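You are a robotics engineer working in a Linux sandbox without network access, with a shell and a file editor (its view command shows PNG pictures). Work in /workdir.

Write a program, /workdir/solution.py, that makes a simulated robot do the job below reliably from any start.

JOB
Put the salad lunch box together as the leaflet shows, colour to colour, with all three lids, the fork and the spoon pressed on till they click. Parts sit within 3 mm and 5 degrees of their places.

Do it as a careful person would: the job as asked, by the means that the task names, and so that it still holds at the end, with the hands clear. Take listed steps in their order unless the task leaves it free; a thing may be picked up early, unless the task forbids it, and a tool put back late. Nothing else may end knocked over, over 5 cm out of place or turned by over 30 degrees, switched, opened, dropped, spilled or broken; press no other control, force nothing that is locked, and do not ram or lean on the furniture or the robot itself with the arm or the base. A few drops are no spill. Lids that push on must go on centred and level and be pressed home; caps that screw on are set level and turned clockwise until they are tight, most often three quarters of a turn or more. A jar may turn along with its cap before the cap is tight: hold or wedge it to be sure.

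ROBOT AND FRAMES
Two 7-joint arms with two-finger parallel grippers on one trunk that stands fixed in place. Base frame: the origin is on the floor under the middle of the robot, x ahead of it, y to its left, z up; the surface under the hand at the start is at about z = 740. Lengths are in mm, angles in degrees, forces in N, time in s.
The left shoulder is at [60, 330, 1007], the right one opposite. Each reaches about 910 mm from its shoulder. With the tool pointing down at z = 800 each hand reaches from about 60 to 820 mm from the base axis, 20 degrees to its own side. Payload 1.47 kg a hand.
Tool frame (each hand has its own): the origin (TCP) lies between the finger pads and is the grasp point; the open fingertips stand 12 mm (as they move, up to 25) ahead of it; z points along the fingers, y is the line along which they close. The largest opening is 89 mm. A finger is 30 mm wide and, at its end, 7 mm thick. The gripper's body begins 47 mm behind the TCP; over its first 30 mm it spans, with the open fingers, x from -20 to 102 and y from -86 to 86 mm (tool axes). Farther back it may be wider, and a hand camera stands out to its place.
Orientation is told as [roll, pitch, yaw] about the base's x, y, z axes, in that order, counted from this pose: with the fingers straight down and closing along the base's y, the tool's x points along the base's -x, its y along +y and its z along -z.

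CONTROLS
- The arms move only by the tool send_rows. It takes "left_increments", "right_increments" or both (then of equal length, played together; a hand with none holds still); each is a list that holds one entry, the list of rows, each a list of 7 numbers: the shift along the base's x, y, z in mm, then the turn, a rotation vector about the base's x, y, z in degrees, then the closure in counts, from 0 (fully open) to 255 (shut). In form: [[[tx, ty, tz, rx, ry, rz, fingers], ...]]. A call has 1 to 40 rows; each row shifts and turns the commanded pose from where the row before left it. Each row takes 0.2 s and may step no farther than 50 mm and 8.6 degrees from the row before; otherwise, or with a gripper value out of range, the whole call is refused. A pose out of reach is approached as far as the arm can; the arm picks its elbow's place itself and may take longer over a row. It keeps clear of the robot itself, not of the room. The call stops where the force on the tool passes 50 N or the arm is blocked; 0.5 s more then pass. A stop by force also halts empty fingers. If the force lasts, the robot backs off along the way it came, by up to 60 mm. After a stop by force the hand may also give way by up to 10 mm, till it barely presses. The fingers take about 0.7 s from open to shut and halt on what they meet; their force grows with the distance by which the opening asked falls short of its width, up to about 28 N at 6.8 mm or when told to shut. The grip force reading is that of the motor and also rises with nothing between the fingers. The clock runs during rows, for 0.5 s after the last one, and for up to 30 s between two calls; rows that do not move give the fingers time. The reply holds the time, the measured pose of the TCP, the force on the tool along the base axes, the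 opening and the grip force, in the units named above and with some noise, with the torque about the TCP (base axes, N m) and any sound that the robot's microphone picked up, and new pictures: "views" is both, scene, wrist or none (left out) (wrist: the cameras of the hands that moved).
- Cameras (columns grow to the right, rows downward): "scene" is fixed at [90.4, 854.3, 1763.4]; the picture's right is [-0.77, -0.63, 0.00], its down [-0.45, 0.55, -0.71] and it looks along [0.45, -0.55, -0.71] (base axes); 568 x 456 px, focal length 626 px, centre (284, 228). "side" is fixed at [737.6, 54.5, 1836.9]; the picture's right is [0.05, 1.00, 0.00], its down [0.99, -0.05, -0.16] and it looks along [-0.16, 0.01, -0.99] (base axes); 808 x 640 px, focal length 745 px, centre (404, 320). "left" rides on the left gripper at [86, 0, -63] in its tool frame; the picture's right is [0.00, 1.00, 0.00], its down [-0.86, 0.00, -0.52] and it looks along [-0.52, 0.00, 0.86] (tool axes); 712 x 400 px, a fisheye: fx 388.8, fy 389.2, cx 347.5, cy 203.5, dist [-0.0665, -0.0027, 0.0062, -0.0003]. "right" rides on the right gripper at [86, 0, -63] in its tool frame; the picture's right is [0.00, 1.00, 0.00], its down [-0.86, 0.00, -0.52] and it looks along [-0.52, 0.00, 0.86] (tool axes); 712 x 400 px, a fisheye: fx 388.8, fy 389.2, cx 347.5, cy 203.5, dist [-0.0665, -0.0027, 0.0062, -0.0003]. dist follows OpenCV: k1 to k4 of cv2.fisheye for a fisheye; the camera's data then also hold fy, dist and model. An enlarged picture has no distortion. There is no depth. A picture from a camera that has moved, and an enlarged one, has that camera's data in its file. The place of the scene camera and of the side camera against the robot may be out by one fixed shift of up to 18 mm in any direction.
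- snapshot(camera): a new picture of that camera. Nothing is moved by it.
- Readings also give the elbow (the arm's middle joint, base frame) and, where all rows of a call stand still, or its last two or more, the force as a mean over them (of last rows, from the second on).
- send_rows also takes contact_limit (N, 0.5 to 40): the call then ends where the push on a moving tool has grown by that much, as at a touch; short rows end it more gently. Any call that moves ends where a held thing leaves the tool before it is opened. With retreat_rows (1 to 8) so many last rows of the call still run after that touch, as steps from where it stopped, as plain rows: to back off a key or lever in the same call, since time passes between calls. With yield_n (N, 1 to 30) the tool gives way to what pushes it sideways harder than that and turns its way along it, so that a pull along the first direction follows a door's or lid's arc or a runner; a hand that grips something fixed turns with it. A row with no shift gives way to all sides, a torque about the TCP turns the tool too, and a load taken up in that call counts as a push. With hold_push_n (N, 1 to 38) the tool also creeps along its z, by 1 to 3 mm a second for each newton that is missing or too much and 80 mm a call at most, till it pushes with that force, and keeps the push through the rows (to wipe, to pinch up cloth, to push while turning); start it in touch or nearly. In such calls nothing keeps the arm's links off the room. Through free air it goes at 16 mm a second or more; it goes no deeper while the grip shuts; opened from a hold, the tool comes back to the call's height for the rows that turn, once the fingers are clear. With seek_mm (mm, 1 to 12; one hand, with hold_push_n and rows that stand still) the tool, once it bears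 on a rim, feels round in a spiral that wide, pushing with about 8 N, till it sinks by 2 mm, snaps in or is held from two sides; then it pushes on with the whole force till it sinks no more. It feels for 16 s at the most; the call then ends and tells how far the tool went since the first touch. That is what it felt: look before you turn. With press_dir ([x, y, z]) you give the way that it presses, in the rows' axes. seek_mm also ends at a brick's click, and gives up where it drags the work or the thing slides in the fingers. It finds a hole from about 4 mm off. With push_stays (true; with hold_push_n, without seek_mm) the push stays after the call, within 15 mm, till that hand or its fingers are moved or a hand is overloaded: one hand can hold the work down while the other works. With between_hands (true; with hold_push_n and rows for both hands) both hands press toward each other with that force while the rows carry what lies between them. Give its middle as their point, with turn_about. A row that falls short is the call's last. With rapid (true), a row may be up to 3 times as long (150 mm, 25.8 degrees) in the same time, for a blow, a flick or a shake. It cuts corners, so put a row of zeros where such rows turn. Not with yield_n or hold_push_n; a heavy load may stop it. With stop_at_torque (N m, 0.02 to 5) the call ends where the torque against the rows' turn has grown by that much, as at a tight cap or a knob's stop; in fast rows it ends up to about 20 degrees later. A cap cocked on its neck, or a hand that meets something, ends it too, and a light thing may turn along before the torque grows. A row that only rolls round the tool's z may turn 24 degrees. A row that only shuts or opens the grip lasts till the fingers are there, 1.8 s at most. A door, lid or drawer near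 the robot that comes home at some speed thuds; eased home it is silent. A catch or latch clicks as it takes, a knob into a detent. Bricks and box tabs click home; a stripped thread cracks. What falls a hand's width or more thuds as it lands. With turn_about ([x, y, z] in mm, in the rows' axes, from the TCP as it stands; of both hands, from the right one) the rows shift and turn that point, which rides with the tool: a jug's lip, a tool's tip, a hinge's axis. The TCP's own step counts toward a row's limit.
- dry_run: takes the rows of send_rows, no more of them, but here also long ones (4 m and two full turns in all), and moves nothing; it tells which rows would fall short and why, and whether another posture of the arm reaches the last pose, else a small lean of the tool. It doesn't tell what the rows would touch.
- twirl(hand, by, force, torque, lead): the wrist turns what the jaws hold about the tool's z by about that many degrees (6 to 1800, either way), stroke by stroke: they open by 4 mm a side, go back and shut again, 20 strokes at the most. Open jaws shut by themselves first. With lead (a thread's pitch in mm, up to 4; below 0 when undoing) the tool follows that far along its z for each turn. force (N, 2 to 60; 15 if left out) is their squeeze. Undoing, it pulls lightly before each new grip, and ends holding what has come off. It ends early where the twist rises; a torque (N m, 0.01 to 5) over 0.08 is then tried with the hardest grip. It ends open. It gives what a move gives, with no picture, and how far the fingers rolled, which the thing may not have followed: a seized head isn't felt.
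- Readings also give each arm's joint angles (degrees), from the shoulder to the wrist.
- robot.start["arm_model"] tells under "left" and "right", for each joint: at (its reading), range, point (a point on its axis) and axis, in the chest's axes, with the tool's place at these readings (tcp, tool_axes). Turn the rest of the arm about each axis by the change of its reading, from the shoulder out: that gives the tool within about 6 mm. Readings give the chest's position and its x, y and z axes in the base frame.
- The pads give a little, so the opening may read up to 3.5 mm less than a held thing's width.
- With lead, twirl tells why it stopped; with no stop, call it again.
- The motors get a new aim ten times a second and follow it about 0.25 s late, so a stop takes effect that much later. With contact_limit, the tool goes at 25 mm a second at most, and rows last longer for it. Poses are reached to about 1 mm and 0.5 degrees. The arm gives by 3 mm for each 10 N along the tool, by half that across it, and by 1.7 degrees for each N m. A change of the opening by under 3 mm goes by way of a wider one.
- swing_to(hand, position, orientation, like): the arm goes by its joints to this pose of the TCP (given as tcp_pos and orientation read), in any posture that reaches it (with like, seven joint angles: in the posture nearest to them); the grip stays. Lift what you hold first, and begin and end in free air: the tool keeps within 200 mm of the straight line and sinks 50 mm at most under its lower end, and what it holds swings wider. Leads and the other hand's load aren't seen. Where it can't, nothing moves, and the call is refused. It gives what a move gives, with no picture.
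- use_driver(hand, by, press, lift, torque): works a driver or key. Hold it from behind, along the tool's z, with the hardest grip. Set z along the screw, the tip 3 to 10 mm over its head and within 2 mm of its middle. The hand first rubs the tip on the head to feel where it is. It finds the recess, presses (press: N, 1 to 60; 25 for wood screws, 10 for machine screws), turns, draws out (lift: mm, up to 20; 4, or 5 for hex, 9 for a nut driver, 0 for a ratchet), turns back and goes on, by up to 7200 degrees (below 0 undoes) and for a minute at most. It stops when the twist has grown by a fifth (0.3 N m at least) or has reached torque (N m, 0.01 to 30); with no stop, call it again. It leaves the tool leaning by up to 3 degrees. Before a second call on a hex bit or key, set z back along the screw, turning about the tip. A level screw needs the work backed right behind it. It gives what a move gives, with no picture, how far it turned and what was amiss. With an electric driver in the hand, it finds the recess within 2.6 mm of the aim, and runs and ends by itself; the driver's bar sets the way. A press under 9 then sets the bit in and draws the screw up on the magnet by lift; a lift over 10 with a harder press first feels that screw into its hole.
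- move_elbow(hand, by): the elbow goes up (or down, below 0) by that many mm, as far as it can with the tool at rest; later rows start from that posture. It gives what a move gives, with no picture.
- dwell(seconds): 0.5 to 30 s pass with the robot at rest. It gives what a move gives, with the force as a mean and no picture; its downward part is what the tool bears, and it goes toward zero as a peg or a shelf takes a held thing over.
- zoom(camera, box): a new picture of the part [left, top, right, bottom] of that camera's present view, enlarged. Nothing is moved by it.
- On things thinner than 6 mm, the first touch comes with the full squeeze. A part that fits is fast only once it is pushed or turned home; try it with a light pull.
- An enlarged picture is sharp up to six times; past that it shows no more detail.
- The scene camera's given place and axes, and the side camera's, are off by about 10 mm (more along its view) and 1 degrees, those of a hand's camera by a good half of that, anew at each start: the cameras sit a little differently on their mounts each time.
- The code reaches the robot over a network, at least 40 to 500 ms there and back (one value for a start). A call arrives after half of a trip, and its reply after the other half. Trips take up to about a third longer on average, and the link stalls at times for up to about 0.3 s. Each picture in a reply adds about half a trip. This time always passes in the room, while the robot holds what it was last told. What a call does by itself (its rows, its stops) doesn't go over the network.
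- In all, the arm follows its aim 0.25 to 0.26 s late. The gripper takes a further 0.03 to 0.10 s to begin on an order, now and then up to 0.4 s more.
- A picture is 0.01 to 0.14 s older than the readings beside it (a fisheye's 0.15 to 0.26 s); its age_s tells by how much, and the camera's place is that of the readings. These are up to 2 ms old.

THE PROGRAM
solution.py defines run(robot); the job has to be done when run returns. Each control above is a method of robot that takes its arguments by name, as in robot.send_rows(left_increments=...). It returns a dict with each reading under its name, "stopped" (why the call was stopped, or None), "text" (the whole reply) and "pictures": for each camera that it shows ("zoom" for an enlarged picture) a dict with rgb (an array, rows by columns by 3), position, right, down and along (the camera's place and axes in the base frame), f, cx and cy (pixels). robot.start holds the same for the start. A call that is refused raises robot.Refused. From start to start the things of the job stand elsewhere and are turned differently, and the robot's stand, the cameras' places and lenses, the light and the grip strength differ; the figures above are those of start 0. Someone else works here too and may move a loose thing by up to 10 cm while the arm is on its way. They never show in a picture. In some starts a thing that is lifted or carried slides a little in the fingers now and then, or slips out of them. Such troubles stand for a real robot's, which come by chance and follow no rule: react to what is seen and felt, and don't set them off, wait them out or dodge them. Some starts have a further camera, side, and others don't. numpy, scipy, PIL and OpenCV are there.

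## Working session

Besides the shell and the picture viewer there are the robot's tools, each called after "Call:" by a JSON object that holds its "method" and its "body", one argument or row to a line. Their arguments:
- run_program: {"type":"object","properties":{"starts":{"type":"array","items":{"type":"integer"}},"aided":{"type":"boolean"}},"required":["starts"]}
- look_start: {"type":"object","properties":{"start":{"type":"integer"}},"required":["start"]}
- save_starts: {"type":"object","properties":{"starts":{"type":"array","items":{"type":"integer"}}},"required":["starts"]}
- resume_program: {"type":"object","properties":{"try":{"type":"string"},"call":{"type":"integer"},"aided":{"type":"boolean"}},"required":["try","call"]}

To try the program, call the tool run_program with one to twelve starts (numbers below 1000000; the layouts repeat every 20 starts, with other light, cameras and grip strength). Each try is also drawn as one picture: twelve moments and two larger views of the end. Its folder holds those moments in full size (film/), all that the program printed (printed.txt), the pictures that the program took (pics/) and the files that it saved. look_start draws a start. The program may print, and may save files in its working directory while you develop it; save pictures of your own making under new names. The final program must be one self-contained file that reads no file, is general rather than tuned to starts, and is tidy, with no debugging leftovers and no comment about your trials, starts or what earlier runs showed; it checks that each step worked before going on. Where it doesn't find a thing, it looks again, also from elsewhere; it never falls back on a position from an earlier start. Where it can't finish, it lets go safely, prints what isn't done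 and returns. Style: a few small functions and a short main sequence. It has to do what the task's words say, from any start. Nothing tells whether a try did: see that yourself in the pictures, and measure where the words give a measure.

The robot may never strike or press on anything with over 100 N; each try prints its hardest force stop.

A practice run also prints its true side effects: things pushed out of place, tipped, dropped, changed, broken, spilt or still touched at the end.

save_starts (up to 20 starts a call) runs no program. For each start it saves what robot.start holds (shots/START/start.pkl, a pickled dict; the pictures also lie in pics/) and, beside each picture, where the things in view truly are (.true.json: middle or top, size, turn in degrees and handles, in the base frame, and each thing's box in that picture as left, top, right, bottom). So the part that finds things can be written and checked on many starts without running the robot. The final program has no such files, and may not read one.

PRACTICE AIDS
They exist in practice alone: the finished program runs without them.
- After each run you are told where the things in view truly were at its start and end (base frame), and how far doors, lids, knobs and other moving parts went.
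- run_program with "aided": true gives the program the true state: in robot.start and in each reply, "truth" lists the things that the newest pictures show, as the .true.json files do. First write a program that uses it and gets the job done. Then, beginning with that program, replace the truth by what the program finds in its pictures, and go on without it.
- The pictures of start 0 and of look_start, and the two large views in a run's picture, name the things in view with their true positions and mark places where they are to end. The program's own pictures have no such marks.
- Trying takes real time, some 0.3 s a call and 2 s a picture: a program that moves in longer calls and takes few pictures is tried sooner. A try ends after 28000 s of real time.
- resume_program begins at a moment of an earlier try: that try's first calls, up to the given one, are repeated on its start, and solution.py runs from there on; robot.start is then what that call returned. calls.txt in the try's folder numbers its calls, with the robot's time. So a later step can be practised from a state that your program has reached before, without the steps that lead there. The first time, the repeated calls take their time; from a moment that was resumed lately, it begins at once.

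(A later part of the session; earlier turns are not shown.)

```bash
cd /workdir/dev; cat src/a_geometry.py src/b_parts.py
```

```text
"""Puts the salad lunch box together, step by step as the leaflet shows.

Lengths are in mm and angles in degrees. A pose is a 4 x 4 matrix. A part's own
frame has its origin in the middle of its foot, x along its length and z up.
"""
from dataclasses import dataclass
from functools import cache, cached_property
from itertools import product

import cv2
import numpy as np
from scipy.spatial.transform import Rotation


class Trouble(Exception):
    """A step did not work."""


# ---------------------------------------------------------------- geometry

def pose(position=(0, 0, 0), turn=(0, 0, 0)):
    T = np.eye(4)
    T[:3, :3] = Rotation.from_rotvec(np.array(turn, float), degrees=True).as_matrix()
    T[:3, 3] = position
    return T


def flat(x=0, y=0, z=0, yaw=0):
    return pose((x, y, z), (0, 0, yaw))


def raised(T, by):
    return flat(z=by) @ T


def apply(T, points):
    return np.asarray(points, float) @ T[:3, :3].T + T[:3, 3]


def apart(T, other):
    return norm((T - other)[:3, 3])


def turn_of(T):
    return Rotation.from_matrix(T[:3, :3]).as_rotvec(degrees=True)


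def bearing(v):
    return np.degrees(np.arctan2(v[1], v[0]))


def tilt_of(T):
    return np.degrees(np.arccos(np.clip(T[2, 2], -1, 1)))


inv, norm = np.linalg.inv, np.linalg.norm
DOWN = pose(turn=(180, 0, 0))


def tool_pose(heading, lean):
    """The tool with its camera toward `heading` and its fingers leaning that way."""
    return flat(yaw=heading) @ pose(turn=(0, -lean, 0)) @ DOWN


def tilt_and_heading(T):
    axis = np.cross([0, 0, -1], T[:3, 2])
    tilt = axis / max(norm(axis), 1e-9) * (180 - tilt_of(T))
    return np.array([tilt[0], tilt[1], bearing((pose(turn=-tilt) @ T)[:3, 0])])


def lattice(xs, ys, zs, pitch):
    axes = [np.linspace(a, b, int(np.ceil(abs(b - a) / pitch)) + 1) for a, b in (xs, ys, zs)]
    return np.stack(np.meshgrid(*axes), -1).reshape(-1, 3)


# ------------------------------------------------------------------- parts

@dataclass
class Block:
    """A convex block with rounded corners. Its levels are (height, inset) pairs.

    A block without a colour is only an obstacle; one with a wall is open at the top; a hand may enter a roomy one.
    A faint one helps to recognise its part, but is too often hidden to follow the part by.
    """
    colour: str
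    length: float
    width: float
    radius: float
    levels: list
    x: float = 0
    y: float = 0
    wall: float = 0
    roomy: bool = False
    faint: bool = False

    def ring(self, z, inset):
        steps = 9 if self.radius > 5 else 3
        angle = np.concatenate([np.linspace(k, k + 1, steps) for k in range(4)]) * np.pi / 2
        signs = np.repeat([(1, 1), (-1, 1), (-1, -1), (1, -1)], steps, axis=0)
        hubs = signs * (self.length / 2 - self.radius, self.width / 2 - self.radius) + (self.x, self.y)
        return np.c_[hubs + (self.radius - inset) * np.c_[np.cos(angle), np.sin(angle)], np.full(len(hubs), z)]

    @cached_property
    def corners(self):
        return np.vstack([self.ring(*level) for level in self.levels])

    @cached_property
    def outlines(self):
        """The sets of corners whose hulls show as edges: the whole block, its top, its opening."""
        z, inset = self.levels[-1]
        tops = [self.ring(z, inset + wall) for wall in sorted({0, self.wall})]
        return [self.corners, *tops] if self.colour else []

    def distance(self, points):
        """The least distance of the points from the block, taken as solid below its top."""
        out = abs(points[:, :2] - (self.x, self.y)) - (self.length / 2, self.width / 2) + self.radius
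        aside = norm(np.maximum(out, 0), axis=1) + np.minimum(out.max(1), 0) - self.radius
        if self.roomy:
            aside = abs(aside + self.wall / 2) - self.wall / 2
        return np.maximum(aside, points[:, 2] - self.levels[-1][0]).min()


def upright(low, high, bevel=0):
    if not bevel:
        return [(low, 0), (high, 0)]
    return [(low, bevel), (low + bevel, 0), (high - bevel, 0), (high, bevel)]


@dataclass(eq=False)
class Part:
    name: str
    blocks: list
    goal: np.ndarray = None      # its place on its base
    base: "Part" = None
    width: float = 0             # between the fingers, which close along its y
    band: tuple = ()             # the heights between which the pads hold it
    spots: tuple = ((0, 0, 0),)  # where it may be held, the best first
    yaws: tuple = (0,)           # the turns that leave it the same
    play: float = 5              # how far the fingers open to let it go
    entry: float = 12            # how far above its place the close fit begins
    slack: tuple = ((0, 0),)     # the heights and rolls with which it may be let go
    clicks: bool = False
    rolls: bool = False          # it may lie on its side
    slotted: bool = False        # it stands on edge in slots that hide its ends
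    pose: np.ndarray = None
    clicked: bool = False
    blocked: tuple = ()          # the grasps at which the hand met something

    @cached_property
    def corners(self):
        return np.vstack([block.corners for block in self.blocks])

    @property
    def points(self):
        return apply(self.pose, self.corners)

    @property
    def place(self):
        return self.base.pose @ self.goal

    def distance(self, points):
        own = apply(inv(self.pose), points)
        return min(block.distance(own) for block in self.blocks)


ROUND, EITHER_WAY = tuple(range(0, 360, 15)), (0, 180)
TUB_HEIGHT, FLOOR, BOARD_THICKNESS = 66, 4, 12
TABLE = 740
CARRY_HEIGHT, SWING_HEIGHT = TABLE + 120, TABLE + 200  # of a held part's foot; of the TCP
RINGS = {"yellow": (39, -67.5), "orange": (-39, -67.5)}
CLIP_ROWS = {"purple": 46, "red": -46}
TOUCH = Part("spot for the shut fingers", [], band=(0, 3), yaws=ROUND, play=0)


def make_tub():
    return Part("tub", [
        Block("teal", 160, 220, 16, upright(0, TUB_HEIGHT), wall=2.8, roomy=True),
        *[Block(colour, 50, 50, 25, upright(FLOOR, 9.7), *at, wall=2.2, faint=True)
          for colour, at in RINGS.items()],
        *[Block(None, 6, 10, 0, upright(FLOOR, 56), x, -26) for x in (74, -74)],
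        Block(None, 10, 6, 0, upright(FLOOR, 56), 0, -104)])


def make_board():
    """The board with the table under it, and its back rail, about the tub's place."""
    table = Block(None, 3000, 3000, 0, upright(-50, -BOARD_THICKNESS))
    return (Part("board", [Block(None, 330, 860, 0, upright(-BOARD_THICKNESS, 0), -60), table]),
            Part("rail", [Block(None, 14, 860, 0, upright(0, 26), 98)]))


def make_pack(tub, x):
    return Part("freezer pack", [Block("blue", 103.8, 49.7, 8.7, upright(0, 17.6, 1.8))], flat(x, 42, FLOOR, 90), tub,
                width=50, band=(9, 18), spots=((0, 0, 0), (15, 0, 0), (-15, 0, 0)), yaws=EITHER_WAY, play=4,
                entry=6, slack=tuple(product((0, 3, 6, 9), (0, 5, -5, 10, -10))))


def make_grid(tub):
    blocks = [Block("green", 123.6, 150.6, 12, upright(0, 3)), Block("green", 40, 10, 3, upright(3, 27))]
    return Part("drain grid", blocks, flat(0, 43, FLOOR + 18, 90), tub,
                width=10, band=(8, 27), yaws=EITHER_WAY, play=10, entry=45)


def make_pot(name, colour, tub):
    blocks = [Block(colour, 44.2, 44.2, 22.1, [(0, 2.4), (44, 0)], wall=3.1)]
    return Part(name, blocks, flat(*RINGS[colour], FLOOR), tub, width=44, band=(29, 44), yaws=ROUND,
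                entry=8, rolls=True)


def make_pot_lid(name, colour, tub):
    return Part(name, [Block(colour, 50.4, 50.4, 25.2, upright(0, 13.5))], flat(*RINGS[colour], 38), tub,
                width=50.5, band=(3, 14), yaws=ROUND, clicks=True)


def make_divider(name, length, goal, tub, ribs=(), **holding):
    blocks = [Block("pale", length, 2.3, 0, upright(0, 51.6))]
    blocks += [Block("pale", 2.6, 6, 0, upright(0, 50), x, -4.2, faint=True) for x in ribs]
    return Part(name, blocks, goal, tub, band=(28, 52), entry=63, slotted=True,
                slack=tuple(product(range(0, 16, 3), [0])), **holding)


def make_box_lid(tub):
    blocks = [Block("teal", 70, 14, 4, upright(11, 29)), Block(None, 227, 167, 18, upright(0, 11))]
    for colour, y in CLIP_ROWS.items():
        blocks += [Block(colour, 7.6, 2.6, 0, upright(14, 26.2), x, y + jaw) for x in (-49, 19) for jaw in (7.8, -7.8)]
        blocks += [Block(colour, 7.6, 12.5, 0, upright(11, 17.7), x, y) for x in (-49, 19)]
        blocks += [Block(colour, 2.6, 11.8, 0, upright(11, 25), x, y) for x in (-67, 82)]
    return Part("box lid", blocks, flat(0, 0, 59, -90), tub, width=14, band=(14, 31), play=10, entry=9, clicks=True)


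def make_cutlery(name, colour, head, lid):
    blocks = [Block(colour, 100, 11.7, 3, upright(0, 8, 0.8), -22.5), Block(colour, *head)]
    return Part(name, blocks, flat(7.5, CLIP_ROWS[colour], 18), lid, width=12, band=(-1, 8), play=8, entry=10,
                spots=((-22, 0, 0), (-22, 0, 2.5)), slack=tuple(product([0], (0, 4, -4, 8, -8))), clicks=True)


def leaflet(tub):
    """The parts in the order in which they go in."""
    lid = make_box_lid(tub)
    return [make_pack(tub, 34), make_pack(tub, -34), make_grid(tub),
            make_pot("crouton pot", "yellow", tub), make_pot("dressing pot", "orange", tub),
            make_pot_lid("crouton lid", "yellow", tub), make_pot_lid("dressing lid", "orange", tub),
            make_divider("long divider", 153, flat(0, -26, FLOOR), tub, ribs=(3.6, -3.6),
                         width=8.5, spots=((0, -3, 0),)),
            make_divider("short divider", 78, flat(0, -67.3, FLOOR, 90), tub, width=3, yaws=EITHER_WAY, play=4),
            lid,
            make_cutlery("spoon", "purple", (38, 30.5, 15.2, upright(2, 6), 53.5), lid),
            make_cutlery("fork", "red", (32, 21, 0, upright(2, 6), 56.5), lid)]
```

```bash
cd /workdir/dev; cat src/c_vision.py src/d_arm.py
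```

```text
# ------------------------------------------------------------------ vision

WOOD = np.array([172, 124, 65])
COLOURS = {  # ranges of least and most hue, least and most saturation
    "red": [(-12, 11, 0.3, 1)], "orange": [(8, 25, 0.2, 1), (8, 29, 0.75, 1)],
    "yellow": [(38, 57, 0.25, 1), (33, 57, 0.8, 1)], "green": [(58, 105, 0.3, 1)], "teal": [(110, 192, 0.2, 1)],
    "blue": [(197, 235, 0.25, 1)], "purple": [(250, 348, 0.15, 1)], "pale": [(15, 70, 0, 0.58)]}
# How far a part may have shifted along, and turned about, its x, y and z since it was last seen.
ANYHOW = (8, 8, 8, 7, 7, 7)
ON_THE_BOARD = (5, 5, 0.01, 0.01, 0.01, 2)
WHERE_IT_LAY = (4, 4, 0.3, 0.3, 0.3, 3)
IN_ITS_STAND = (0.01, 3, 0.3, 0.3, 0.3, 1)
IN_ITS_PLACE = (3, 3, 3, 2, 2, 2)
IN_THE_HAND = (3, 0.3, 3, 0.3, 3, 0.3)


def white_balance(rgb):
    """The gains that give the wood in the picture its usual colour."""
    hue, saturation, value = cv2.split(cv2.cvtColor(rgb.astype(np.float32), cv2.COLOR_RGB2HSV))
    wood = (hue > 15) & (hue < 50) & (saturation > 0.35) & (value > 0.6 * np.median(value))
    return WOOD / np.median(rgb[wood], axis=0) if wood.mean() > 0.1 else np.ones(3)


class View:
    """An undistorted picture of a hand's camera, and where it was taken from."""

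    def __init__(self, picture, position, mount, gains):
        self.raw, self.gains = picture["rgb"], np.float32(gains)
        self.tone = ((self.rgb + 25) * 100).astype(np.uint16)
        self.size = np.array(self.raw.shape[1::-1])
        self.f, self.centre = picture["f"], np.array([picture["cx"], picture["cy"]]) - 0.5
        self.given = pose(position)
        axes = np.transpose([picture[axis] for axis in ("right", "down", "along")])
        self.given[:3, :3] = Rotation.from_matrix(axes).as_matrix()
        self.masks, self.clear = {}, np.pad(np.ones(self.size[::-1] - 10, np.uint8), 5)
        self.remount(mount)

    @property
    def rgb(self):
        return cv2.GaussianBlur(self.raw * self.gains, (0, 0), 0.8)

    def remount(self, mount):
        self.pose = self.given @ pose(mount[:3], mount[3:])

    def project(self, points):
        seen = (points - self.pose[:3, 3]) @ self.pose[:3, :3]
        return self.centre + self.f * seen[..., :2] / np.maximum(seen[..., 2:], 10)

    def at_height(self, pixels, z):
        rays = np.c_[(pixels - self.centre) / self.f, np.ones(len(pixels))] @ self.pose[:3, :3].T
        return self.pose[:3, 3] + rays * (z - self.pose[2, 3]) / np.minimum(rays[:, 2:], -0.05)

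    def hide(self, points):
        """Disregard from now on what lies behind the hull of the points."""
        cv2.fillConvexPoly(self.clear, cv2.convexHull(self.project(points).astype(np.int32)), 0)

    def shows(self, pixels):
        column, row = np.clip(pixels, 0, self.size - 1).astype(int).T
        return self.clear[row, column] > 0

    def mask(self, colour):
        if colour not in self.masks:
            hue, saturation, value = cv2.split(cv2.cvtColor(self.rgb, cv2.COLOR_RGB2HSV))
            found = np.any([((hue - low) % 360 < high - low) & (saturation >= least) & (saturation <= most)
                            for low, high, least, most in COLOURS[colour]], axis=0)
            self.masks[colour] = cv2.blur((found & (value > 22)) * np.uint8(255), (3, 3))
        return self.masks[colour]

    @cached_property
    def ridges(self):
        blue = self.rgb[..., 2]
        return blue > 1.25 * cv2.morphologyEx(blue, cv2.MORPH_OPEN, np.ones([int(self.f / 45)] * 2)) + 8

    def patches(self, colour):
        """Where the colour is; of the pale dividers, only their thin bright top edges."""
        found = (self.mask(colour) > 127) & (self.ridges if colour == "pale" else True)
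        return cv2.morphologyEx(found * self.clear, cv2.MORPH_CLOSE, np.ones((3, 3)))

    def edges(self, colour, pixels, normals, reach):
        """The few likeliest edges on each normal: how far out they lie, and how likely they bound the colour."""
        steps = np.arange(-int(reach) - 3, int(reach) + 4)
        lines = pixels[:, None] + steps[:, None] * normals[:, None]
        tone = np.mean([sample(self.tone, lines + normals[:, None, ::-1] * (k, -k)) for k in (-2, 0, 2)], axis=0)
        change, coloured = norm(np.gradient(tone, axis=1), axis=2), sample(self.mask(colour), lines) / 255
        contrast = norm(np.gradient(np.log(tone), axis=1), axis=2)[:, 3:-3]
        before, here, after = change[:, 2:-4], change[:, 3:-3], change[:, 4:-2]
        inside, outside = coloured[:, 1:-5], coloured[:, 6:]
        likely = (here > before) * (here >= after) * np.clip(contrast / 0.025 - 0.4, 0, 1)
        likely = likely * (0.3 + inside * (0.7 - 0.3 * outside)) * (0.7 + 0.3 * np.tanh(contrast / 0.1))
        offsets = steps[3:-3] + 0.5 * (before - after) / np.minimum(before - 2 * here + after, -1e-6)
        best = np.argsort(-likely, axis=1)[:, :4]
        return np.take_along_axis(offsets, best, 1), np.take_along_axis(likely, best, 1)


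def sample(image, pixels):
    pixels = pixels.astype(np.float32)
    return cv2.remap(image, pixels[..., 0], pixels[..., 1], cv2.INTER_LINEAR, borderMode=cv2.BORDER_REPLICATE)


def outline(view, corners):
    """Evenly spaced points on the hull of the pixels, as weights of these, and their normals."""
    first = cv2.convexHull(corners.astype(np.float32), returnPoints=False)[:, 0]
    second = np.roll(first, -1)
    sides = corners[second] - corners[first]
    lengths = norm(sides, axis=1) + 1e-9
    ends = np.cumsum(lengths)
    along = np.arange(1, ends[-1], max(5, np.sqrt(ends[-1]) / 4))
    side = np.searchsorted(ends, along)
    share = (ends[side] - along) / lengths[side]
    weights = np.zeros((len(along), len(corners)))
    weights[np.arange(len(along)), first[side]] = share
    weights[np.arange(len(along)), second[side]] += 1 - share
    shown = view.shows(weights @ corners)
    return weights[shown], (sides[side, ::-1] * (1, -1) / lengths[side, None])[shown]


def drawn(part, T, views, fully=False):
    """The corners of the part's outlines as the views would show them."""
    return [(view, block.colour, view.project(apply(T, corners)))
            for view in views for block in part.blocks if fully or not block.faint for corners in block.outlines]


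def probe(draw, x, doubt):
    """For points on the outlines of draw(x): how they move outward with x, and the edges near them.

    Points that few others move with, like those on a thin part's ends, count for more.
    """
    found = [(np.zeros((10, len(x))), np.zeros((10, 4)), np.zeros((10, 4)))]
    for (view, colour, corners), *nudged in zip(draw(x), *map(draw, x + np.eye(len(x)) / 100)):
        weights, normals = outline(view, corners)
        if len(weights):
            slopes = np.transpose([100 * (weights @ (moved - corners) * normals).sum(1) for _, _, moved in nudged])
            reach = min(4 + 2 * doubt * norm(slopes, axis=1).max(), 150)
            found.append((slopes, *view.edges(colour, weights @ corners, normals, reach)))
    slopes, offsets, likely = map(np.vstack, zip(*found))
    rarity = (slopes @ inv(slopes.T @ slopes + len(slopes) * np.eye(len(x))) * slopes).sum(1, keepdims=True) + 1e-9
    rarity = np.clip(rarity / rarity.mean(), 0.5, 10)
    return slopes, offsets, likely * rarity / rarity.mean()


def adjust(draw, count):
    """So many numbers x, each of size 1 or so, for which draw(x) lies on the pictures' edges, and how well."""
    x, dice = np.zeros(count), np.random.default_rng(0)
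    for doubt, tries in ((1, 40), (0.5, 20), (0.15, 5), (0.03, 1)):
        slopes, offsets, likely = probe(draw, x, doubt)
        steps = dice.normal(size=(tries, count)) * np.linspace(0, 1, tries)[:, None] ** 0.3 * doubt
        stiffness, squares = len(slopes) / 100, slopes[:, None] * slopes[..., None]
        for blur in np.geomspace(0.5 * doubt, 0.005, 9):
            scale = 1.5 + blur * norm(slopes, axis=1, keepdims=True)
            hits = likely * np.exp(-np.minimum(((offsets - (steps @ slopes.T)[..., None]) / scale) ** 2, 30))
            weights, aims = hits.max(2) / scale.T ** 2, offsets[np.arange(len(offsets)), hits.argmax(2)]
            steps = np.linalg.solve(np.tensordot(weights, squares, 1) + stiffness * np.eye(count),
                                    (weights * aims @ slopes - stiffness * x)[..., None])[..., 0]
        scores = hits.max(2).mean(1)
        best = np.argmax(scores - 0.002 * norm(x + steps, axis=1) ** 2)
        x = x + steps[best]
    return x, scores[best]


def fit(part, T, views, spread, fully=False):
    """The pose near T at which the views show the part, and how well they agree."""
    pivot = flat(z=np.mean(part.band or 0))

    def moved(x):
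        return T @ pivot @ pose(*np.reshape(x * spread, (2, 3))) @ inv(pivot)

    x, score = adjust(lambda x: drawn(part, moved(x), views, fully), 6)
    return moved(x), score


def guesses(part, view, ground):
    """Rough poses from the patches that have the part's colour and about its size."""
    key = part.blocks[0]
    corners = np.vstack([block.corners for block in part.blocks if block.colour == key.colour])
    (width, length), height = sorted(np.ptp(corners, axis=0)[:2]), np.ptp(key.corners[:, 2])
    level = key.levels[-1][0] if key.colour == "pale" else key.corners[:, 2].mean()
    blobs, _ = cv2.findContours(view.patches(key.colour), cv2.RETR_EXTERNAL, cv2.CHAIN_APPROX_NONE)
    for blob in [blob[:, 0] for blob in blobs if len(blob) > 60]:
        (x, y), sides, yaw = cv2.minAreaRect(view.at_height(blob, ground + level)[:, :2].astype(np.float32))
        if 0.7 * length < max(sides) < 1.25 * length + height and min(sides) > 0.6 * width and 200 < x < 900:
            yield flat(x, y, ground, yaw + 90 * ((sides[0] < sides[1]) != (key.length < key.width)))


def attitudes(part):
    """The ways in which a part may lie that look alike at a glance."""
    ways = [(0, 0)] if len(part.yaws) > 1 else [(0, 0), (180, 0)]
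    if part.yaws == ROUND:
        ways += [(yaw, 20) for yaw in range(0, 360, 90)]
    if part.rolls:
        ways += [(yaw, 90) for yaw in range(0, 360, 30)]
    middle = flat(z=part.corners[:, 2].mean())
    return [middle @ flat(yaw=yaw) @ pose(turn=(0, tilt, 0)) @ inv(middle) for yaw, tilt in ways]


def filled(part, T, views):
    """The share of the border of the part's top that has its colour."""
    key = part.blocks[0]
    top = key.ring(*key.levels[-1])
    border = apply(T, 0.92 * top + 0.08 * top.mean(0))
    return np.mean([sample(view.patches(key.colour), view.project(border)[None]) for view in views])


def showing(part, T, views):
    """The few views that show most of the part."""
    shares = {view: view.shows(view.project(apply(T, part.blocks[0].corners))).mean() for view in views}
    return [view for view in sorted(views, key=shares.get)[-4:] if shares[view] > 0.6]


def sightings(part, views, ground):
    """The poses at which two or more of the views may show the part, each with a score."""
    tried = []
    for guess in [T for view in views for T in guesses(part, view, ground)]:
        some = showing(part, guess, views)
        if len(some) > 1 and all(apart(guess, T) > 12 for T in tried):
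            tried.append(guess)
            for way in attitudes(part):
                T, score = fit(part, guess @ way, some, ANYHOW, fully=True)
                if apply(T, part.corners)[:, 2].min() > TABLE - 8:
                    yield score * (0.4 + 0.6 * filled(part, T, some)), T


def recognise(part, views, ground, others=(), least=0.3):
    """The likeliest pose of the part that is not one of the other things, or None."""
    top = [(0, 0, part.corners[:, 2].max())]
    free = [(score, T) for score, T in sightings(part, views, ground)
            if all(thing.distance(apply(T, top)) > 2.5 for thing in others)]
    return max(free + [(least, None)], key=lambda sighting: sighting[0])[1]

# -------------------------------------------------------------------- arms

FULL_OPENING = 88.8
CAMERA = pose((86, 0, -63), (0, -31.1, 0)) @ flat(yaw=90)
WRIST_BACK, WRIST_OFFSET, ARM_LENGTH = 246.8, 76, 640
ELBOW_UP = (0, 20, 0, 90, 0, 60, 0)


def tip_ahead(opening):
    """How far the fingertips stand ahead of the TCP."""
    return np.sqrt(55 ** 2 - (opening / 2 - 9) ** 2) - 30


def finger_pieces(opening):
    """Points that outline the fingers' tips and links, in the tool's frame."""
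    tip = np.array([0, opening / 2, tip_ahead(opening)])
    knuckle = np.array([0, 53 + 0.36 * opening, -40 - opening ** 2 / 300])
    link = np.linspace(tip + (0, 15, -40), knuckle, 14)
    end = tip + np.vstack([lattice((-15, 15), (0, 7), (-40, -1), 5), lattice((-8, 8), (14, 14), (-40, -9), 4),
                           lattice((-15, 15), (16, 16), (-48, -42), 4)])
    return [piece * (1, side, 1) for piece in (end, np.vstack([link + (7, 0, 0), link - (7, 0, 0)])) for side in (1, -1)]


@cache
def hand_points(opening):
    """Points that outline the whole hand, in the tool's frame."""
    return np.vstack([*finger_pieces(opening),
                      lattice((-22, 33), (-52, 52), (-48, -48), 7),
                      lattice((-24, -24), (-52, 52), (-110, -48), 9),
                      lattice((-58, -58), (-17, 17), (-122, -82), 9),
                      lattice((-50, -50), (-45, 45), (-260, -140), 30),
                      lattice((72, 108), (-15, 15), (-60, -60), 9)])


class Arm:
    def __init__(self, robot, name):
        self.robot, self.name = robot, name
        self.side = 1 if name == "left" else -1
        self.shoulder = np.array(robot.start["chest position"]) + (60, 330 * self.side, 0)
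        self.home = flat(480, 390 * self.side, TABLE + 350) @ tool_pose(0, 25)
        self.lens = robot.start["pictures"][name]
        self.mount, self.gains = np.zeros(6), None
        self.closure, self.clicks, self.parked = 0, 0, False
        self.read(robot.start)

    def read(self, reply):
        self.pose = pose(reply[self.name + "_tcp_pos"])
        angles = Rotation.from_euler("xyz", reply[self.name + "_orientation"], degrees=True)
        self.pose[:3, :3] = angles.as_matrix() * (-1, 1, -1)
        self.opening = reply[self.name + "_width"]
        self.stopped = reply.get("stopped")
        heard = [line for line in reply.get("text", "").splitlines() if line.startswith("heard")]
        self.clicks += sum("snap" in line or "click" in line for line in heard)

    def wrist(self, T):
        return T[:3, 3] - WRIST_BACK * T[:3, 2] - self.shoulder

    def stretch(self, T):
        """The length of arm that this tool pose needs."""
        along = self.wrist(T) @ T[:3, 2]
        return np.hypot(along, norm(self.wrist(T) - along * T[:3, 2]) - WRIST_OFFSET)

    def twist(self, T):
        return (tilt_and_heading(T)[2] - bearing(self.wrist(T)) + 180) % 360 - 180

    def strain(self, T):
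        twist, stretch = abs(self.twist(T)), self.stretch(T)
        return twist / 30 + max(0, twist - 125) + max(0, stretch - 600, 340 - stretch) / 4

    def reaches(self, T):
        return 230 < self.stretch(T) < ARM_LENGTH and self.wrist(T)[0] > 190 and abs(self.twist(T)) < 158

    def send(self, rows, **options):
        for i in range(0, len(rows), 40):
            batch = [[*map(float, row), self.closure] for row in rows[i:i + 40]]
            self.read(self.robot.send_rows(**{self.name + "_increments": [batch]}, **options))
            if self.stopped:
                break

    def move(self, T, step=30, settle=2, **options):
        """Go to the pose in a straight line."""
        shift = T[:3, 3] - self.pose[:3, 3]
        a, b = (np.r_[tilt_and_heading(end)[:2], bearing(self.wrist(end)) + self.twist(end)] for end in (self.pose, T))
        count = int(max(norm(shift) / step, norm(b - a) / 7)) + 1
        turns = [pose(turn=(x, y, 0)) @ flat(yaw=z) for x, y, z in np.linspace(a, b, count + 1)]
        rows = [[*shift / count, *turn_of(q @ inv(p))] for p, q in zip(turns, turns[1:])]
        self.send(rows + [[0] * 6] * settle, **options)

    def swing(self, T):
        """Go to the pose by the joints: with the elbow up if there is a way, if need be round about."""
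        for route, elbow_up in (([T], True), ([self.home, T], True), ([T], False)):
            try:
                for goal in route:
                    angles = Rotation.from_matrix(goal[:3, :3] * (-1, 1, -1)).as_euler("xyz", degrees=True)
                    like = np.array([-bearing(self.wrist(goal)), 0, 0, 0, 0, 0, self.twist(goal)]) * self.side + ELBOW_UP
                    self.read(self.robot.swing_to(hand=self.name, position=goal[:3, 3].tolist(), orientation=angles.tolist(),
                                                  **{"like": like.tolist()} if elbow_up else {}))
                return
            except self.robot.Refused:
                continue
        raise Trouble(f"the {self.name} arm finds no way")

    def align(self, T, within=0.35):
        """Correct the pose in small steps till it is right."""
        for _ in range(6):
            if norm((T - self.pose)[:2, 3]) < within and norm(turn_of(T @ inv(self.pose))) < 1.5 * within:
                break
            self.move(T, step=3)

    def sink(self, z, step, limit):
        """Go straight down to the height, or till the hand is pushed that hard. Gives what is left of the way."""
        way = self.pose[2, 3] - z
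        count = int(max(way, 0) / step) + 1
        self.send([[0, 0, -way / count, 0, 0, 0]] * count + [[0] * 6] * 2, contact_limit=limit)
        return self.pose[2, 3] - z

    def rise(self, z):
        """Go straight up to the height, slowly at first."""
        steps = np.diff(np.minimum(np.cumsum([0, 4, 6, 10, 15, 20] + [25] * 12), z - self.pose[2, 3]))
        self.send([[0, 0, step, 0, 0, 0] for step in steps if step > 0] + [[0] * 6])

    def press(self, force, slide=(0, 0)):
        """Press down with that force, and slide that far meanwhile."""
        count = 5 + int(norm(slide) / 5)
        rows = [[0] * 6] * 5 + [[slide[0] / count, slide[1] / count, 0, 0, 0, 0]] * count + [[0] * 6] * 2
        self.send(rows, hold_push_n=force, press_dir=[0, 0, -1])

    def holds(self, part):
        return self.closure == 255 and max(part.width - 4, 1.2) < self.opening < part.width + 3

    def grip(self, opening):
        self.closure = int(np.clip(round(255 * (1 - opening / FULL_OPENING)), 0, 255))
        self.send([[0] * 6] * 2)

    def aim(self, point, distance, lean, sway=0, turn=0):
        """Bring the camera to look at the point, with about that lean, swayed aside and turned about the tool."""
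        for more in sorted(range(-40, 60, 4), key=abs):
            T = flat(yaw=bearing(point - self.shoulder)) @ pose(turn=(sway, 0, 0)) @ tool_pose(0, lean + more)
            T = T @ flat(yaw=turn)
            T[:3, 3] = point - apply(T @ CAMERA, (0, -0.12 * distance, distance))
            if 330 < self.stretch(T) < ARM_LENGTH - 15:
                break
        self.swing(T)
        self.grip(FULL_OPENING)

    def look(self, *points, margin=25):
        """An enlarged picture of the points; without any, of the middle of the camera's view."""
        size, centre = np.array(self.lens["rgb"].shape[1::-1]), (self.lens["cx"], self.lens["cy"])
        middle, half = size / 2, size[1] / 2
        if points:
            seen = apply(inv(self.pose @ CAMERA), np.vstack(points))
            aside = norm(seen[:, :2], axis=1, keepdims=True) + 1e-9
            pixels = centre + self.lens["f"] * np.arctan2(aside, seen[:, 2:]) * seen[:, :2] / aside
            half = min(half, np.ptp(pixels, axis=0).max() / 2 + self.lens["f"] * margin / norm(seen.mean(0)))
            middle = np.clip((pixels.min(0) + pixels.max(0)) / 2, half, size - half)
        box = np.r_[middle - half, middle + half].round().tolist()
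        picture = self.robot.zoom(camera=self.name, box=box)["pictures"]["zoom"]
        if self.gains is None:
            self.gains = white_balance(picture["rgb"])
        view = View(picture, (self.pose @ CAMERA)[:3, 3], self.mount, self.gains)
        for piece in finger_pieces(self.opening):
            view.hide(apply(self.pose, piece))
        return view
```

```bash
cd /workdir/dev; cat src/e_plan.py
```

```text
# ---------------------------------------------------------------- planning

@dataclass
class Way:
    """How a hand meets a part that lies at, or is to come to, some pose."""
    cost: float
    arm: Arm
    grasp: np.ndarray   # the tool in the part's frame
    offset: np.ndarray  # the part as it is held there, in the frame of that pose
    opening: float


@dataclass
class Plan:
    pick: Way
    put: Way

    @property
    def cost(self):
        return self.pick.cost + self.put.cost


def cheapest(options):
    return min(filter(None, options), key=lambda option: option.cost, default=None)


@cache
def grasps(part):
    """The tool poses, in the part's frame, at which the pads cover its band, each with a cost."""
    found = []
    headings = [0] if len(part.yaws) > 1 else EITHER_WAY
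    for lean, spot, heading in product(range(-30, 81 if part.rolls else 61, 10), np.array(part.spots), headings):
        T = tool_pose(0, lean)
        pad = apply(T, lattice((-14, 14), (0, 0), (-38, 0), 2) + (0, 0, tip_ahead(part.width)))
        lowest = pad[:, 2].min()
        middle = pad[pad[:, 2] < lowest + np.ptp(part.band), 0].mean()
        cost = max(lean, -3 * lean) / 5 + (lean / 15) ** 2 + abs(spot - part.spots[0]) @ (0.25, 0, 3)
        found.append((cost, flat(*spot + (0, 0, part.band[0] - lowest), heading) @ flat(-middle) @ T))
    return found


def clearance(T, opening, things):
    points = apply(T, hand_points(opening))
    return min(thing.distance(points) for thing in things)


def near(things, T):
    return [thing for thing in things if thing.distance(T[None, :3, 3]) < 200]


def best_way(arm, part, grasp, path, things, openings, slack=((0, 0),), yaws=None, cost=0):
    """The best way within reach, and clear of the things, to have the part at the poses of the path."""
    best, things = None, near(things, path[0])
    for (lift, roll), yaw, (rank, opening) in product(slack, yaws or part.yaws, enumerate(openings)):
        edge = abs(np.sin(np.radians(roll))) * part.width / 2
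        offset = flat(z=lift + edge, yaw=yaw) @ pose(turn=(roll, 0, 0))
        tools = [at @ offset @ grasp for at in path]
        if all(map(arm.reaches, tools + [raised(tools[0], max(CARRY_HEIGHT - path[0][2, 3], 30))])):
            effort = cost + lift + abs(roll) + 5 * rank + arm.strain(tools[0])
            if best is None or effort < best.cost:
                room = min(clearance(T, opening, things) for T in tools)
                if room > 0.6:
                    best = cheapest([best, Way(effort + 12 / room, arm, grasp, offset, opening)])
    return best


def ways_to_put(arms, part, path, things, slack=((0, 0),)):
    ways = [best_way(arm, part, grasp, path, things, [part.width + part.play], slack,
                     cost=cost + 15 * sum(grasp is other for other in part.blocked))
            for (cost, grasp), arm in product(grasps(part), arms)]
    return sorted(filter(None, ways), key=lambda way: way.cost)


def way_to_pick(part, at, put, things):
    across = max(0, -put.arm.side * (at[1, 3] - part.place[1, 3]) - 100)
    return best_way(put.arm, part, put.grasp, [at], things, (part.width + 22, part.width + 8), cost=across / 5)


def best_plan(part, at, puts, things):
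    """The best way to take the part from that pose and end with one of the puts, or None."""
    best = None
    for put in puts:
        if best is None or put.cost < best.cost:
            pick = way_to_pick(part, at, put, things)
            best = cheapest([best, pick and Plan(pick, put)])
    return best


def gaps(part, T, things):
    """How far the part would be from each of the things at that pose."""
    low, high = part.corners.min(0), part.corners.max(0)
    footprint = apply(T, lattice((low[0], high[0]), (low[1], high[1]), (0, 0), 8))
    return np.array([thing.distance(footprint) for thing in things])


def levelled(part, T):
    """The pose without the slight tilt that is only noise; a lying part with its y level."""
    pivot = flat(z=np.mean(part.band or 0))
    if tilt_of(T) < (12 if part.slotted else 4.5):
        return flat(*(T @ pivot)[:3, 3], bearing(T[:3, 0])) @ inv(pivot)
    return T @ flat(yaw=bearing(T[2])) if part.yaws == ROUND else T


def misfit(part):
    """How far the part is beside and above its place, and by how many degrees it is turned."""
    error = inv(part.place) @ part.pose
    turned = tilt_of(error) if part.yaws == ROUND else min(norm(turn_of(error @ flat(yaw=y))) for y in part.yaws)
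    return norm(error[:2, 3]), error[2, 3], turned
```

```bash
cd /workdir/dev; cat src/f_job.py
```

```text
# --------------------------------------------------------------------- job

class Job:
    def __init__(self, robot):
        self.arms = [Arm(robot, "left"), Arm(robot, "right")]
        self.troubles = (Trouble, robot.Refused)
        self.tub, (self.board, self.rail) = make_tub(), make_board()
        self.parts, self.done, self.box_moved = leaflet(self.tub), [], False

    def other(self, arm):
        return self.arms[arm is self.arms[0]]

    def things(self, *but):
        every = self.tub, self.board, self.rail, *self.parts
        return [thing for thing in every if thing not in but and thing.pose is not None]

    def park(self, arm):
        """Put the hand aside, where its camera watches the tub."""
        if self.tub.pose is None:
            arm.swing(arm.home)
        elif not arm.parked:
            watched = self.tub.pose[:3, 3] + (0, 0, TUB_HEIGHT)
            eye = watched + (-200, 440 * arm.side, 330)
            T = tool_pose(bearing(watched - eye), 80)
            T[:3, 3] = eye - (T @ CAMERA)[:3, 3]
            arm.rise(SWING_HEIGHT)
            arm.swing(T)
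            arm.grip(FULL_OPENING)
            arm.parked = True

    def use(self, arm):
        self.park(self.other(arm))
        arm.parked = False
        arm.rise(SWING_HEIGHT)

    # ---- looking

    def scan(self):
        """Views of the whole table, for each hand."""
        views = {arm: [] for arm in self.arms}
        for arm in self.arms:
            self.use(arm)
            for y, x in product((80, 260, 440), (480, 660)):
                arm.aim(np.array([x, 50 + y * arm.side, TABLE]), 450, 25)
                views[arm].append(arm.look())
        return views

    def survey(self):
        """Look over the table, set both cameras right on the tub and find the parts."""
        views = self.scan()
        every = sum(views.values(), [])
        found = recognise(self.tub, every, TABLE + BOARD_THICKNESS, least=0.05)
        if found is None:
            raise Trouble("the tub is not to be seen")
        self.tub.pose = flat(*found[:3, 3], bearing(found[:3, 0]))
        self.calibrate(views)
        self.board.pose = self.rail.pose = self.tub.pose
        for part in self.parts:
            self.identify(part, every)

    def calibrate(self, views):
        """Find how the cameras sit on their mounts from views of the tub from all sides."""
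        close = {arm: [] for arm in self.arms}
        for arm in self.arms:
            self.use(arm)
            for stance in ((300, 10, 0, 100), (250, 20, 20), (300, 10, 0, -100), (250, 20, -20), (260, 50)):
                arm.aim(self.tub.pose[:3, 3] + (0, 0, 40), *stance)
                close[arm].append(arm.look(self.tub.points))
            self.park(arm)
            close[arm].append(arm.look(self.tub.points, margin=40))
            close[arm] += showing(self.tub, self.tub.pose, views[arm])

        spread = np.array([7, 7, 9, 0.8, 0.8, 0.8] * 2 + [8, 8, 8, 1.5])

        def draw(x):
            for arm, mount in zip(self.arms, np.reshape((x * spread)[:12], (2, 6))):
                arm.mount = mount
                for view in close[arm] + views[arm]:
                    view.remount(mount)
            return drawn(self.tub, self.tub.pose @ flat(*(x * spread)[12:]), sum(close.values(), []), fully=True)

        x, score = adjust(draw, len(spread))
        draw(x)
        self.tub.pose = self.tub.pose @ flat(*(x * spread)[12:])
        if score < 0.3:
            raise Trouble("the cameras could not be set right")

    def update(self, part, T):
        """Note the part's new pose. What is put together slides on the board as one."""
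        box = [self.tub, *self.done]
        if part not in box:
            part.pose = T
            return
        change = inv(part.pose) @ T
        shift = part.pose @ flat(*change[:2, 3], 0, (bearing(change[:, 0]) + 90) % 180 - 90) @ inv(part.pose)
        for piece in box:
            piece.pose = shift @ piece.pose

    def identify(self, part, views):
        """Find the part in the views, on the board or else on top of something."""
        alike = [thing for thing in self.things(part) if thing.blocks[0].colour == part.blocks[0].colour]
        for height in (0, 30, 65):
            found = recognise(part, views, self.board.pose[2, 3] + height, alike)
            if found is not None:
                self.update(part, levelled(part, found))
                return True
        return False

    def track(self, part, views, spread, least=0.25):
        """Refine the part's pose; False if the views do not show it about where it was."""
        found, score = fit(part, part.pose, views, spread)
        if score > least:
            self.update(part, found)
        return score > least

    def inspect(self, part, distance=330, sway=20, margin=110):
        """Three views of the place where the part is thought to be."""
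        spot = part.points.mean(0)
        arm = min(self.arms, key=lambda arm: norm(spot - arm.shoulder) + 150 * arm.parked)
        self.use(arm)
        views = []
        for stance in ((30 + 0.75 * sway, 0), (30 - 0.75 * sway, sway), (30 - 0.75 * sway, -sway)):
            arm.aim(spot, distance, *stance)
            views.append(arm.look(part.points, margin=margin))
        return views

    def search(self, part):
        """Look for the part where it was last seen, then all over the table."""
        if part.pose is None or not self.identify(part, self.inspect(part)):
            if not (self.identify(part, sum(self.scan().values(), [])) and self.identify(part, self.inspect(part))):
                raise Trouble(f"the {part.name} is not to be seen")

    def locate_in_place(self, part):
        """Measure the part against its base; False if it is not about at its place."""
        part.pose = part.place
        views = self.inspect(part, distance=280, sway=14, margin=70)
        if not self.track(part, views, IN_ITS_PLACE, least=0.3):
            return False
        part.pose = levelled(part, part.pose)
        self.track(part.base, views, ON_THE_BOARD)
        return True

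    # ---- handling

    def hover(self, arm, T):
        """Bring the hand high above the pose."""
        self.use(arm)
        above = [raised(T, z - T[2, 3]) for z in range(SWING_HEIGHT, CARRY_HEIGHT + 19, -10)]
        arm.swing(next((T for T in above if arm.reaches(T)), above[-1]))

    def pick(self, part, way):
        """Take the part up. Gives the tool's pose in the part's frame."""
        arm = way.arm
        self.hover(arm, part.pose @ way.offset @ way.grasp)
        arm.grip(FULL_OPENING)
        self.check_lies(part, arm)
        way = way_to_pick(part, part.pose, way, self.things(part)) or way
        part.pose = part.pose @ way.offset
        arm.grip(way.opening)
        arm.move(raised(part.pose @ way.grasp, max(CARRY_HEIGHT - part.pose[2, 3], 40)))
        arm.move(raised(part.pose @ way.grasp, 30), step=5, contact_limit=5)
        if not arm.stopped:
            self.check_lies(part, arm)
            arm.align(raised(part.pose @ way.grasp, 28), within=0.8)
            arm.move(part.pose @ way.grasp, step=3, contact_limit=4)
        T = part.pose @ way.grasp
        if arm.pose[2, 3] > T[2, 3] + 3:
            part.blocked += (way.grasp,)
            raise Trouble(f"the hand met something above the {part.name}")
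        arm.grip(0)
        self.check_hold(part, arm)
        grasp = way.grasp @ pose((inv(T) @ arm.pose)[:3, 3] * (1, 0, 1))
        arm.rise(arm.pose[2, 3] + CARRY_HEIGHT - part.points[:, 2].min())
        self.check_hold(part, arm)
        return grasp

    def check_lies(self, part, arm):
        if not self.track(part, [arm.look(part.points)], IN_ITS_STAND if part.slotted else WHERE_IT_LAY):
            raise Trouble(f"the {part.name} is no longer where it was")

    def check_hold(self, part, arm):
        if not arm.holds(part):
            raise Trouble(f"the {part.name} is not in the hand")

    def carry(self, part, arm, grasp, to):
        """Bring the held part over that pose."""
        T = raised(to, CARRY_HEIGHT - to[2, 3]) @ grasp
        arm.move(T, settle=4)
        if not arm.stopped and (apart(T, arm.pose) > 15 or norm(turn_of(T @ inv(arm.pose))) > 4):
            arm.rise(SWING_HEIGHT)
            arm.swing(raised(T, 20))
            arm.move(T, settle=4)
        part.pose = arm.pose @ inv(grasp)
        if not arm.holds(part):
            part.pose[2, 3] = self.board.pose[2, 3]
        self.check_hold(part, arm)

    def let_go(self, part, arm):
        arm.grip(max(part.width, arm.opening) + part.play)
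        arm.rise(SWING_HEIGHT)

    def set_down(self, part, arm, grasp, spot):
        self.carry(part, arm, grasp, spot)
        arm.move(raised(spot, 20) @ grasp, step=5, contact_limit=4)
        if not arm.stopped:
            arm.align(raised(spot, 20) @ grasp)
            arm.sink((spot @ grasp)[2, 3] - 6, 2, 3)
        part.pose = spot

    def measure_held(self, part, arm):
        """Look at the held part and its base with both hands. Gives the tool's pose in the part's frame."""
        views = [eye.look(part.points, part.base.points) for eye in (arm, self.other(arm))]
        for piece in finger_pieces(arm.opening):
            views[1].hide(apply(arm.pose, piece))
        if not self.track(part, views, IN_THE_HAND):
            raise Trouble(f"the {part.name} has shifted in the hand")
        for view in views:
            view.hide(apply(part.pose, part.blocks[0].corners))
        if not self.track(part.base, views, ON_THE_BOARD, least=0.18):
            self.box_moved = True
            raise Trouble(f"the {part.base.name} is no longer where it was")
        return inv(part.pose) @ arm.pose

    def insert(self, part, way, grasp):
        """Lower the held part into its place; if it catches, lift it, measure anew and try a little to the side."""
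        arm = way.arm
        for nudge in ((0, 0), (0, 0), (1.3, 0), (-1.3, 0), (0, 1), (0, -1), (2.6, 0), (-2.6, 0)):
            self.carry(part, arm, grasp, part.place @ way.offset)
            grasp = self.measure_held(part, arm)
            way = best_way(arm, part, grasp, [part.place], self.things(part), [way.opening], part.slack,
                           [bearing(way.offset[:3, 0])]) or way
            T = part.place @ flat(*nudge) @ way.offset @ grasp
            arm.move(raised(T, CARRY_HEIGHT - part.place[2, 3]), step=10)
            arm.move(raised(T, part.entry + 3), step=5, contact_limit=4)
            if not arm.stopped:
                arm.align(raised(T, part.entry + 3))
                part.pose = arm.pose @ inv(grasp)
                self.check_hold(part, arm)
                if arm.sink(T[2, 3] - 1, 2, 5) < 4.5:
                    return
            arm.rise(T[2, 3] + CARRY_HEIGHT - part.place[2, 3])
        raise Trouble(f"the {part.name} does not go in")

    def transfer(self, part, plan):
        """Take the part to its place. If it does not go in, put it back."""
        arm, clicks, origin = plan.pick.arm, plan.pick.arm.clicks, None
        try:
            grasp = self.pick(part, plan.pick)
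            origin = part.pose
            self.insert(part, plan.put, grasp)
            if part.clicks and arm.clicks == clicks:
                arm.press(12)
        except self.troubles:
            if origin is not None and arm.holds(part):
                self.set_down(part, arm, grasp, origin)
            raise
        finally:
            self.let_go(part, arm)
            part.clicked = arm.clicks > clicks

    def set_aside(self, part, puts):
        """Set the part on a free spot before the board from where it can be put in. False if there is none."""
        things = self.things(part)
        front = apply(self.board.pose, (-235 - np.ptp(part.corners[:, 1]) / 2, 0, -BOARD_THICKNESS))
        spots = [flat(*front + (0, y, 0), bearing(part.place[:3, 0])) for y in range(-400, 401, 50)]
        for spot in sorted(spots, key=lambda spot: apart(spot, part.pose)):
            if gaps(part, spot, self.things(part, self.board)).min() > 20 and best_plan(part, spot, puts, things):
                plan = best_plan(part, part.pose, ways_to_put(self.arms, part, [spot], things), things)
                if plan:
                    try:
                        self.set_down(part, plan.put.arm, self.pick(part, plan.pick), spot @ plan.put.offset)
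                    finally:
                        self.let_go(part, plan.put.arm)
                    return True
        return False

    def slide_clear(self, part, puts):
        """Slide the part over even ground to where there is room to grip it."""
        others, options = self.things(part, self.board), []
        least = np.minimum(gaps(part, part.pose, others) - 0.5, 15)
        for heading in np.radians(ROUND):
            step = 10 * np.array([np.cos(heading), np.sin(heading)])
            for count in range(1, 14):
                T = flat(*count * step) @ part.pose
                ahead = (flat(*2 * step) @ T)[None, :3, 3]
                if abs(self.board.distance(ahead)) > 6 or any(gaps(part, T, others) < least):
                    break
                plan = count in (4, 7, 10, 13) and best_plan(part, T, puts, self.things(part))
                if plan:
                    options.append((plan.cost + count, *count * step))
        if not options:
            raise Trouble(f"there is no way to take the {part.name}")
        self.push(part, 5, min(options)[1:])

    def push(self, part, force, slide=(0, 0)):
        """With the shut fingers, press on the part's top and slide it that far. Gives how much too high it was felt."""
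        top = flat(*apply(part.pose, (*part.spots[0][:2], part.band[1])))
        way = cheapest(ways_to_put(self.arms, TOUCH, [top, flat(*slide) @ top], self.things(part)))
        if way is None:
            raise Trouble(f"there is no room to press the {part.name}")
        arm, clicks, T = way.arm, way.arm.clicks, top @ way.offset @ way.grasp
        self.hover(arm, T)
        arm.grip(0)
        arm.move(raised(T, 20), step=5, contact_limit=5)
        if not arm.stopped:
            arm.align(raised(T, 20), within=0.8)
            if arm.sink(T[2, 3] - 6, 1.5, 2) > 1:
                arm.press(force, slide)
        above = arm.pose[2, 3] - T[2, 3]
        arm.rise(SWING_HEIGHT)
        part.clicked |= arm.clicks > clicks
        part.pose = flat(*slide) @ part.pose
        return above

    def secure(self, part):
        """Check a part that was let go at its place, and push it home if need be. Tells whether it is."""
        if part.slotted:
            part.pose = part.place
            return any(abs(self.push(part, force)) < 2.5 for force in (4, 12))
        for pushes in range(4):
            if not self.locate_in_place(part):
                return False
            aside, above, turned = misfit(part)
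            if aside < 2.3 and above < 1.5 and turned < 4 and (part.clicked or not part.clicks or pushes > 1):
                return True
            if aside > 10 or turned > 15 or part.rolls or pushes == 3:
                return False
            if part.clicks:
                self.push(part, 20)
            else:
                self.push(part, 4, (part.place - part.pose)[:2, 3])

    def attempt(self, part):
        """Put the part in, or else bring it to where it can be taken better. Tells whether it is in its place."""
        if self.box_moved:
            self.search(part.base)
            self.box_moved = False
        puts = ways_to_put(self.arms, part, [part.place], self.things(part), part.slack)
        for twin in self.things(part, *self.done):
            if twin.name == part.name and part.pose is not None and best_plan(twin, twin.pose, puts, self.things(twin)):
                if not best_plan(part, part.pose, puts, self.things(part)):
                    part.pose, twin.pose = twin.pose, part.pose
        self.search(part)
        plan = best_plan(part, part.pose, puts, self.things(part))
        if plan:
            self.transfer(part, plan)
            return self.secure(part)
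        if not self.set_aside(part, puts):
            self.slide_clear(part, puts)
        return False

    def install(self, part):
        for _ in range(8):
            try:
                if self.attempt(part):
                    self.done.append(part)
                    return
            except self.troubles as trouble:
                print(trouble)
        raise Trouble(f"the {part.name} is not in its place")


def run(robot):
    job = Job(robot)
    try:
        job.survey()
        for part in job.parts:
            job.install(part)
    except job.troubles as trouble:
        print(f"Stopped: {trouble}. Not done:", ", ".join(part.name for part in job.parts if part not in job.done))
    for arm in job.arms:
        job.park(arm)
```

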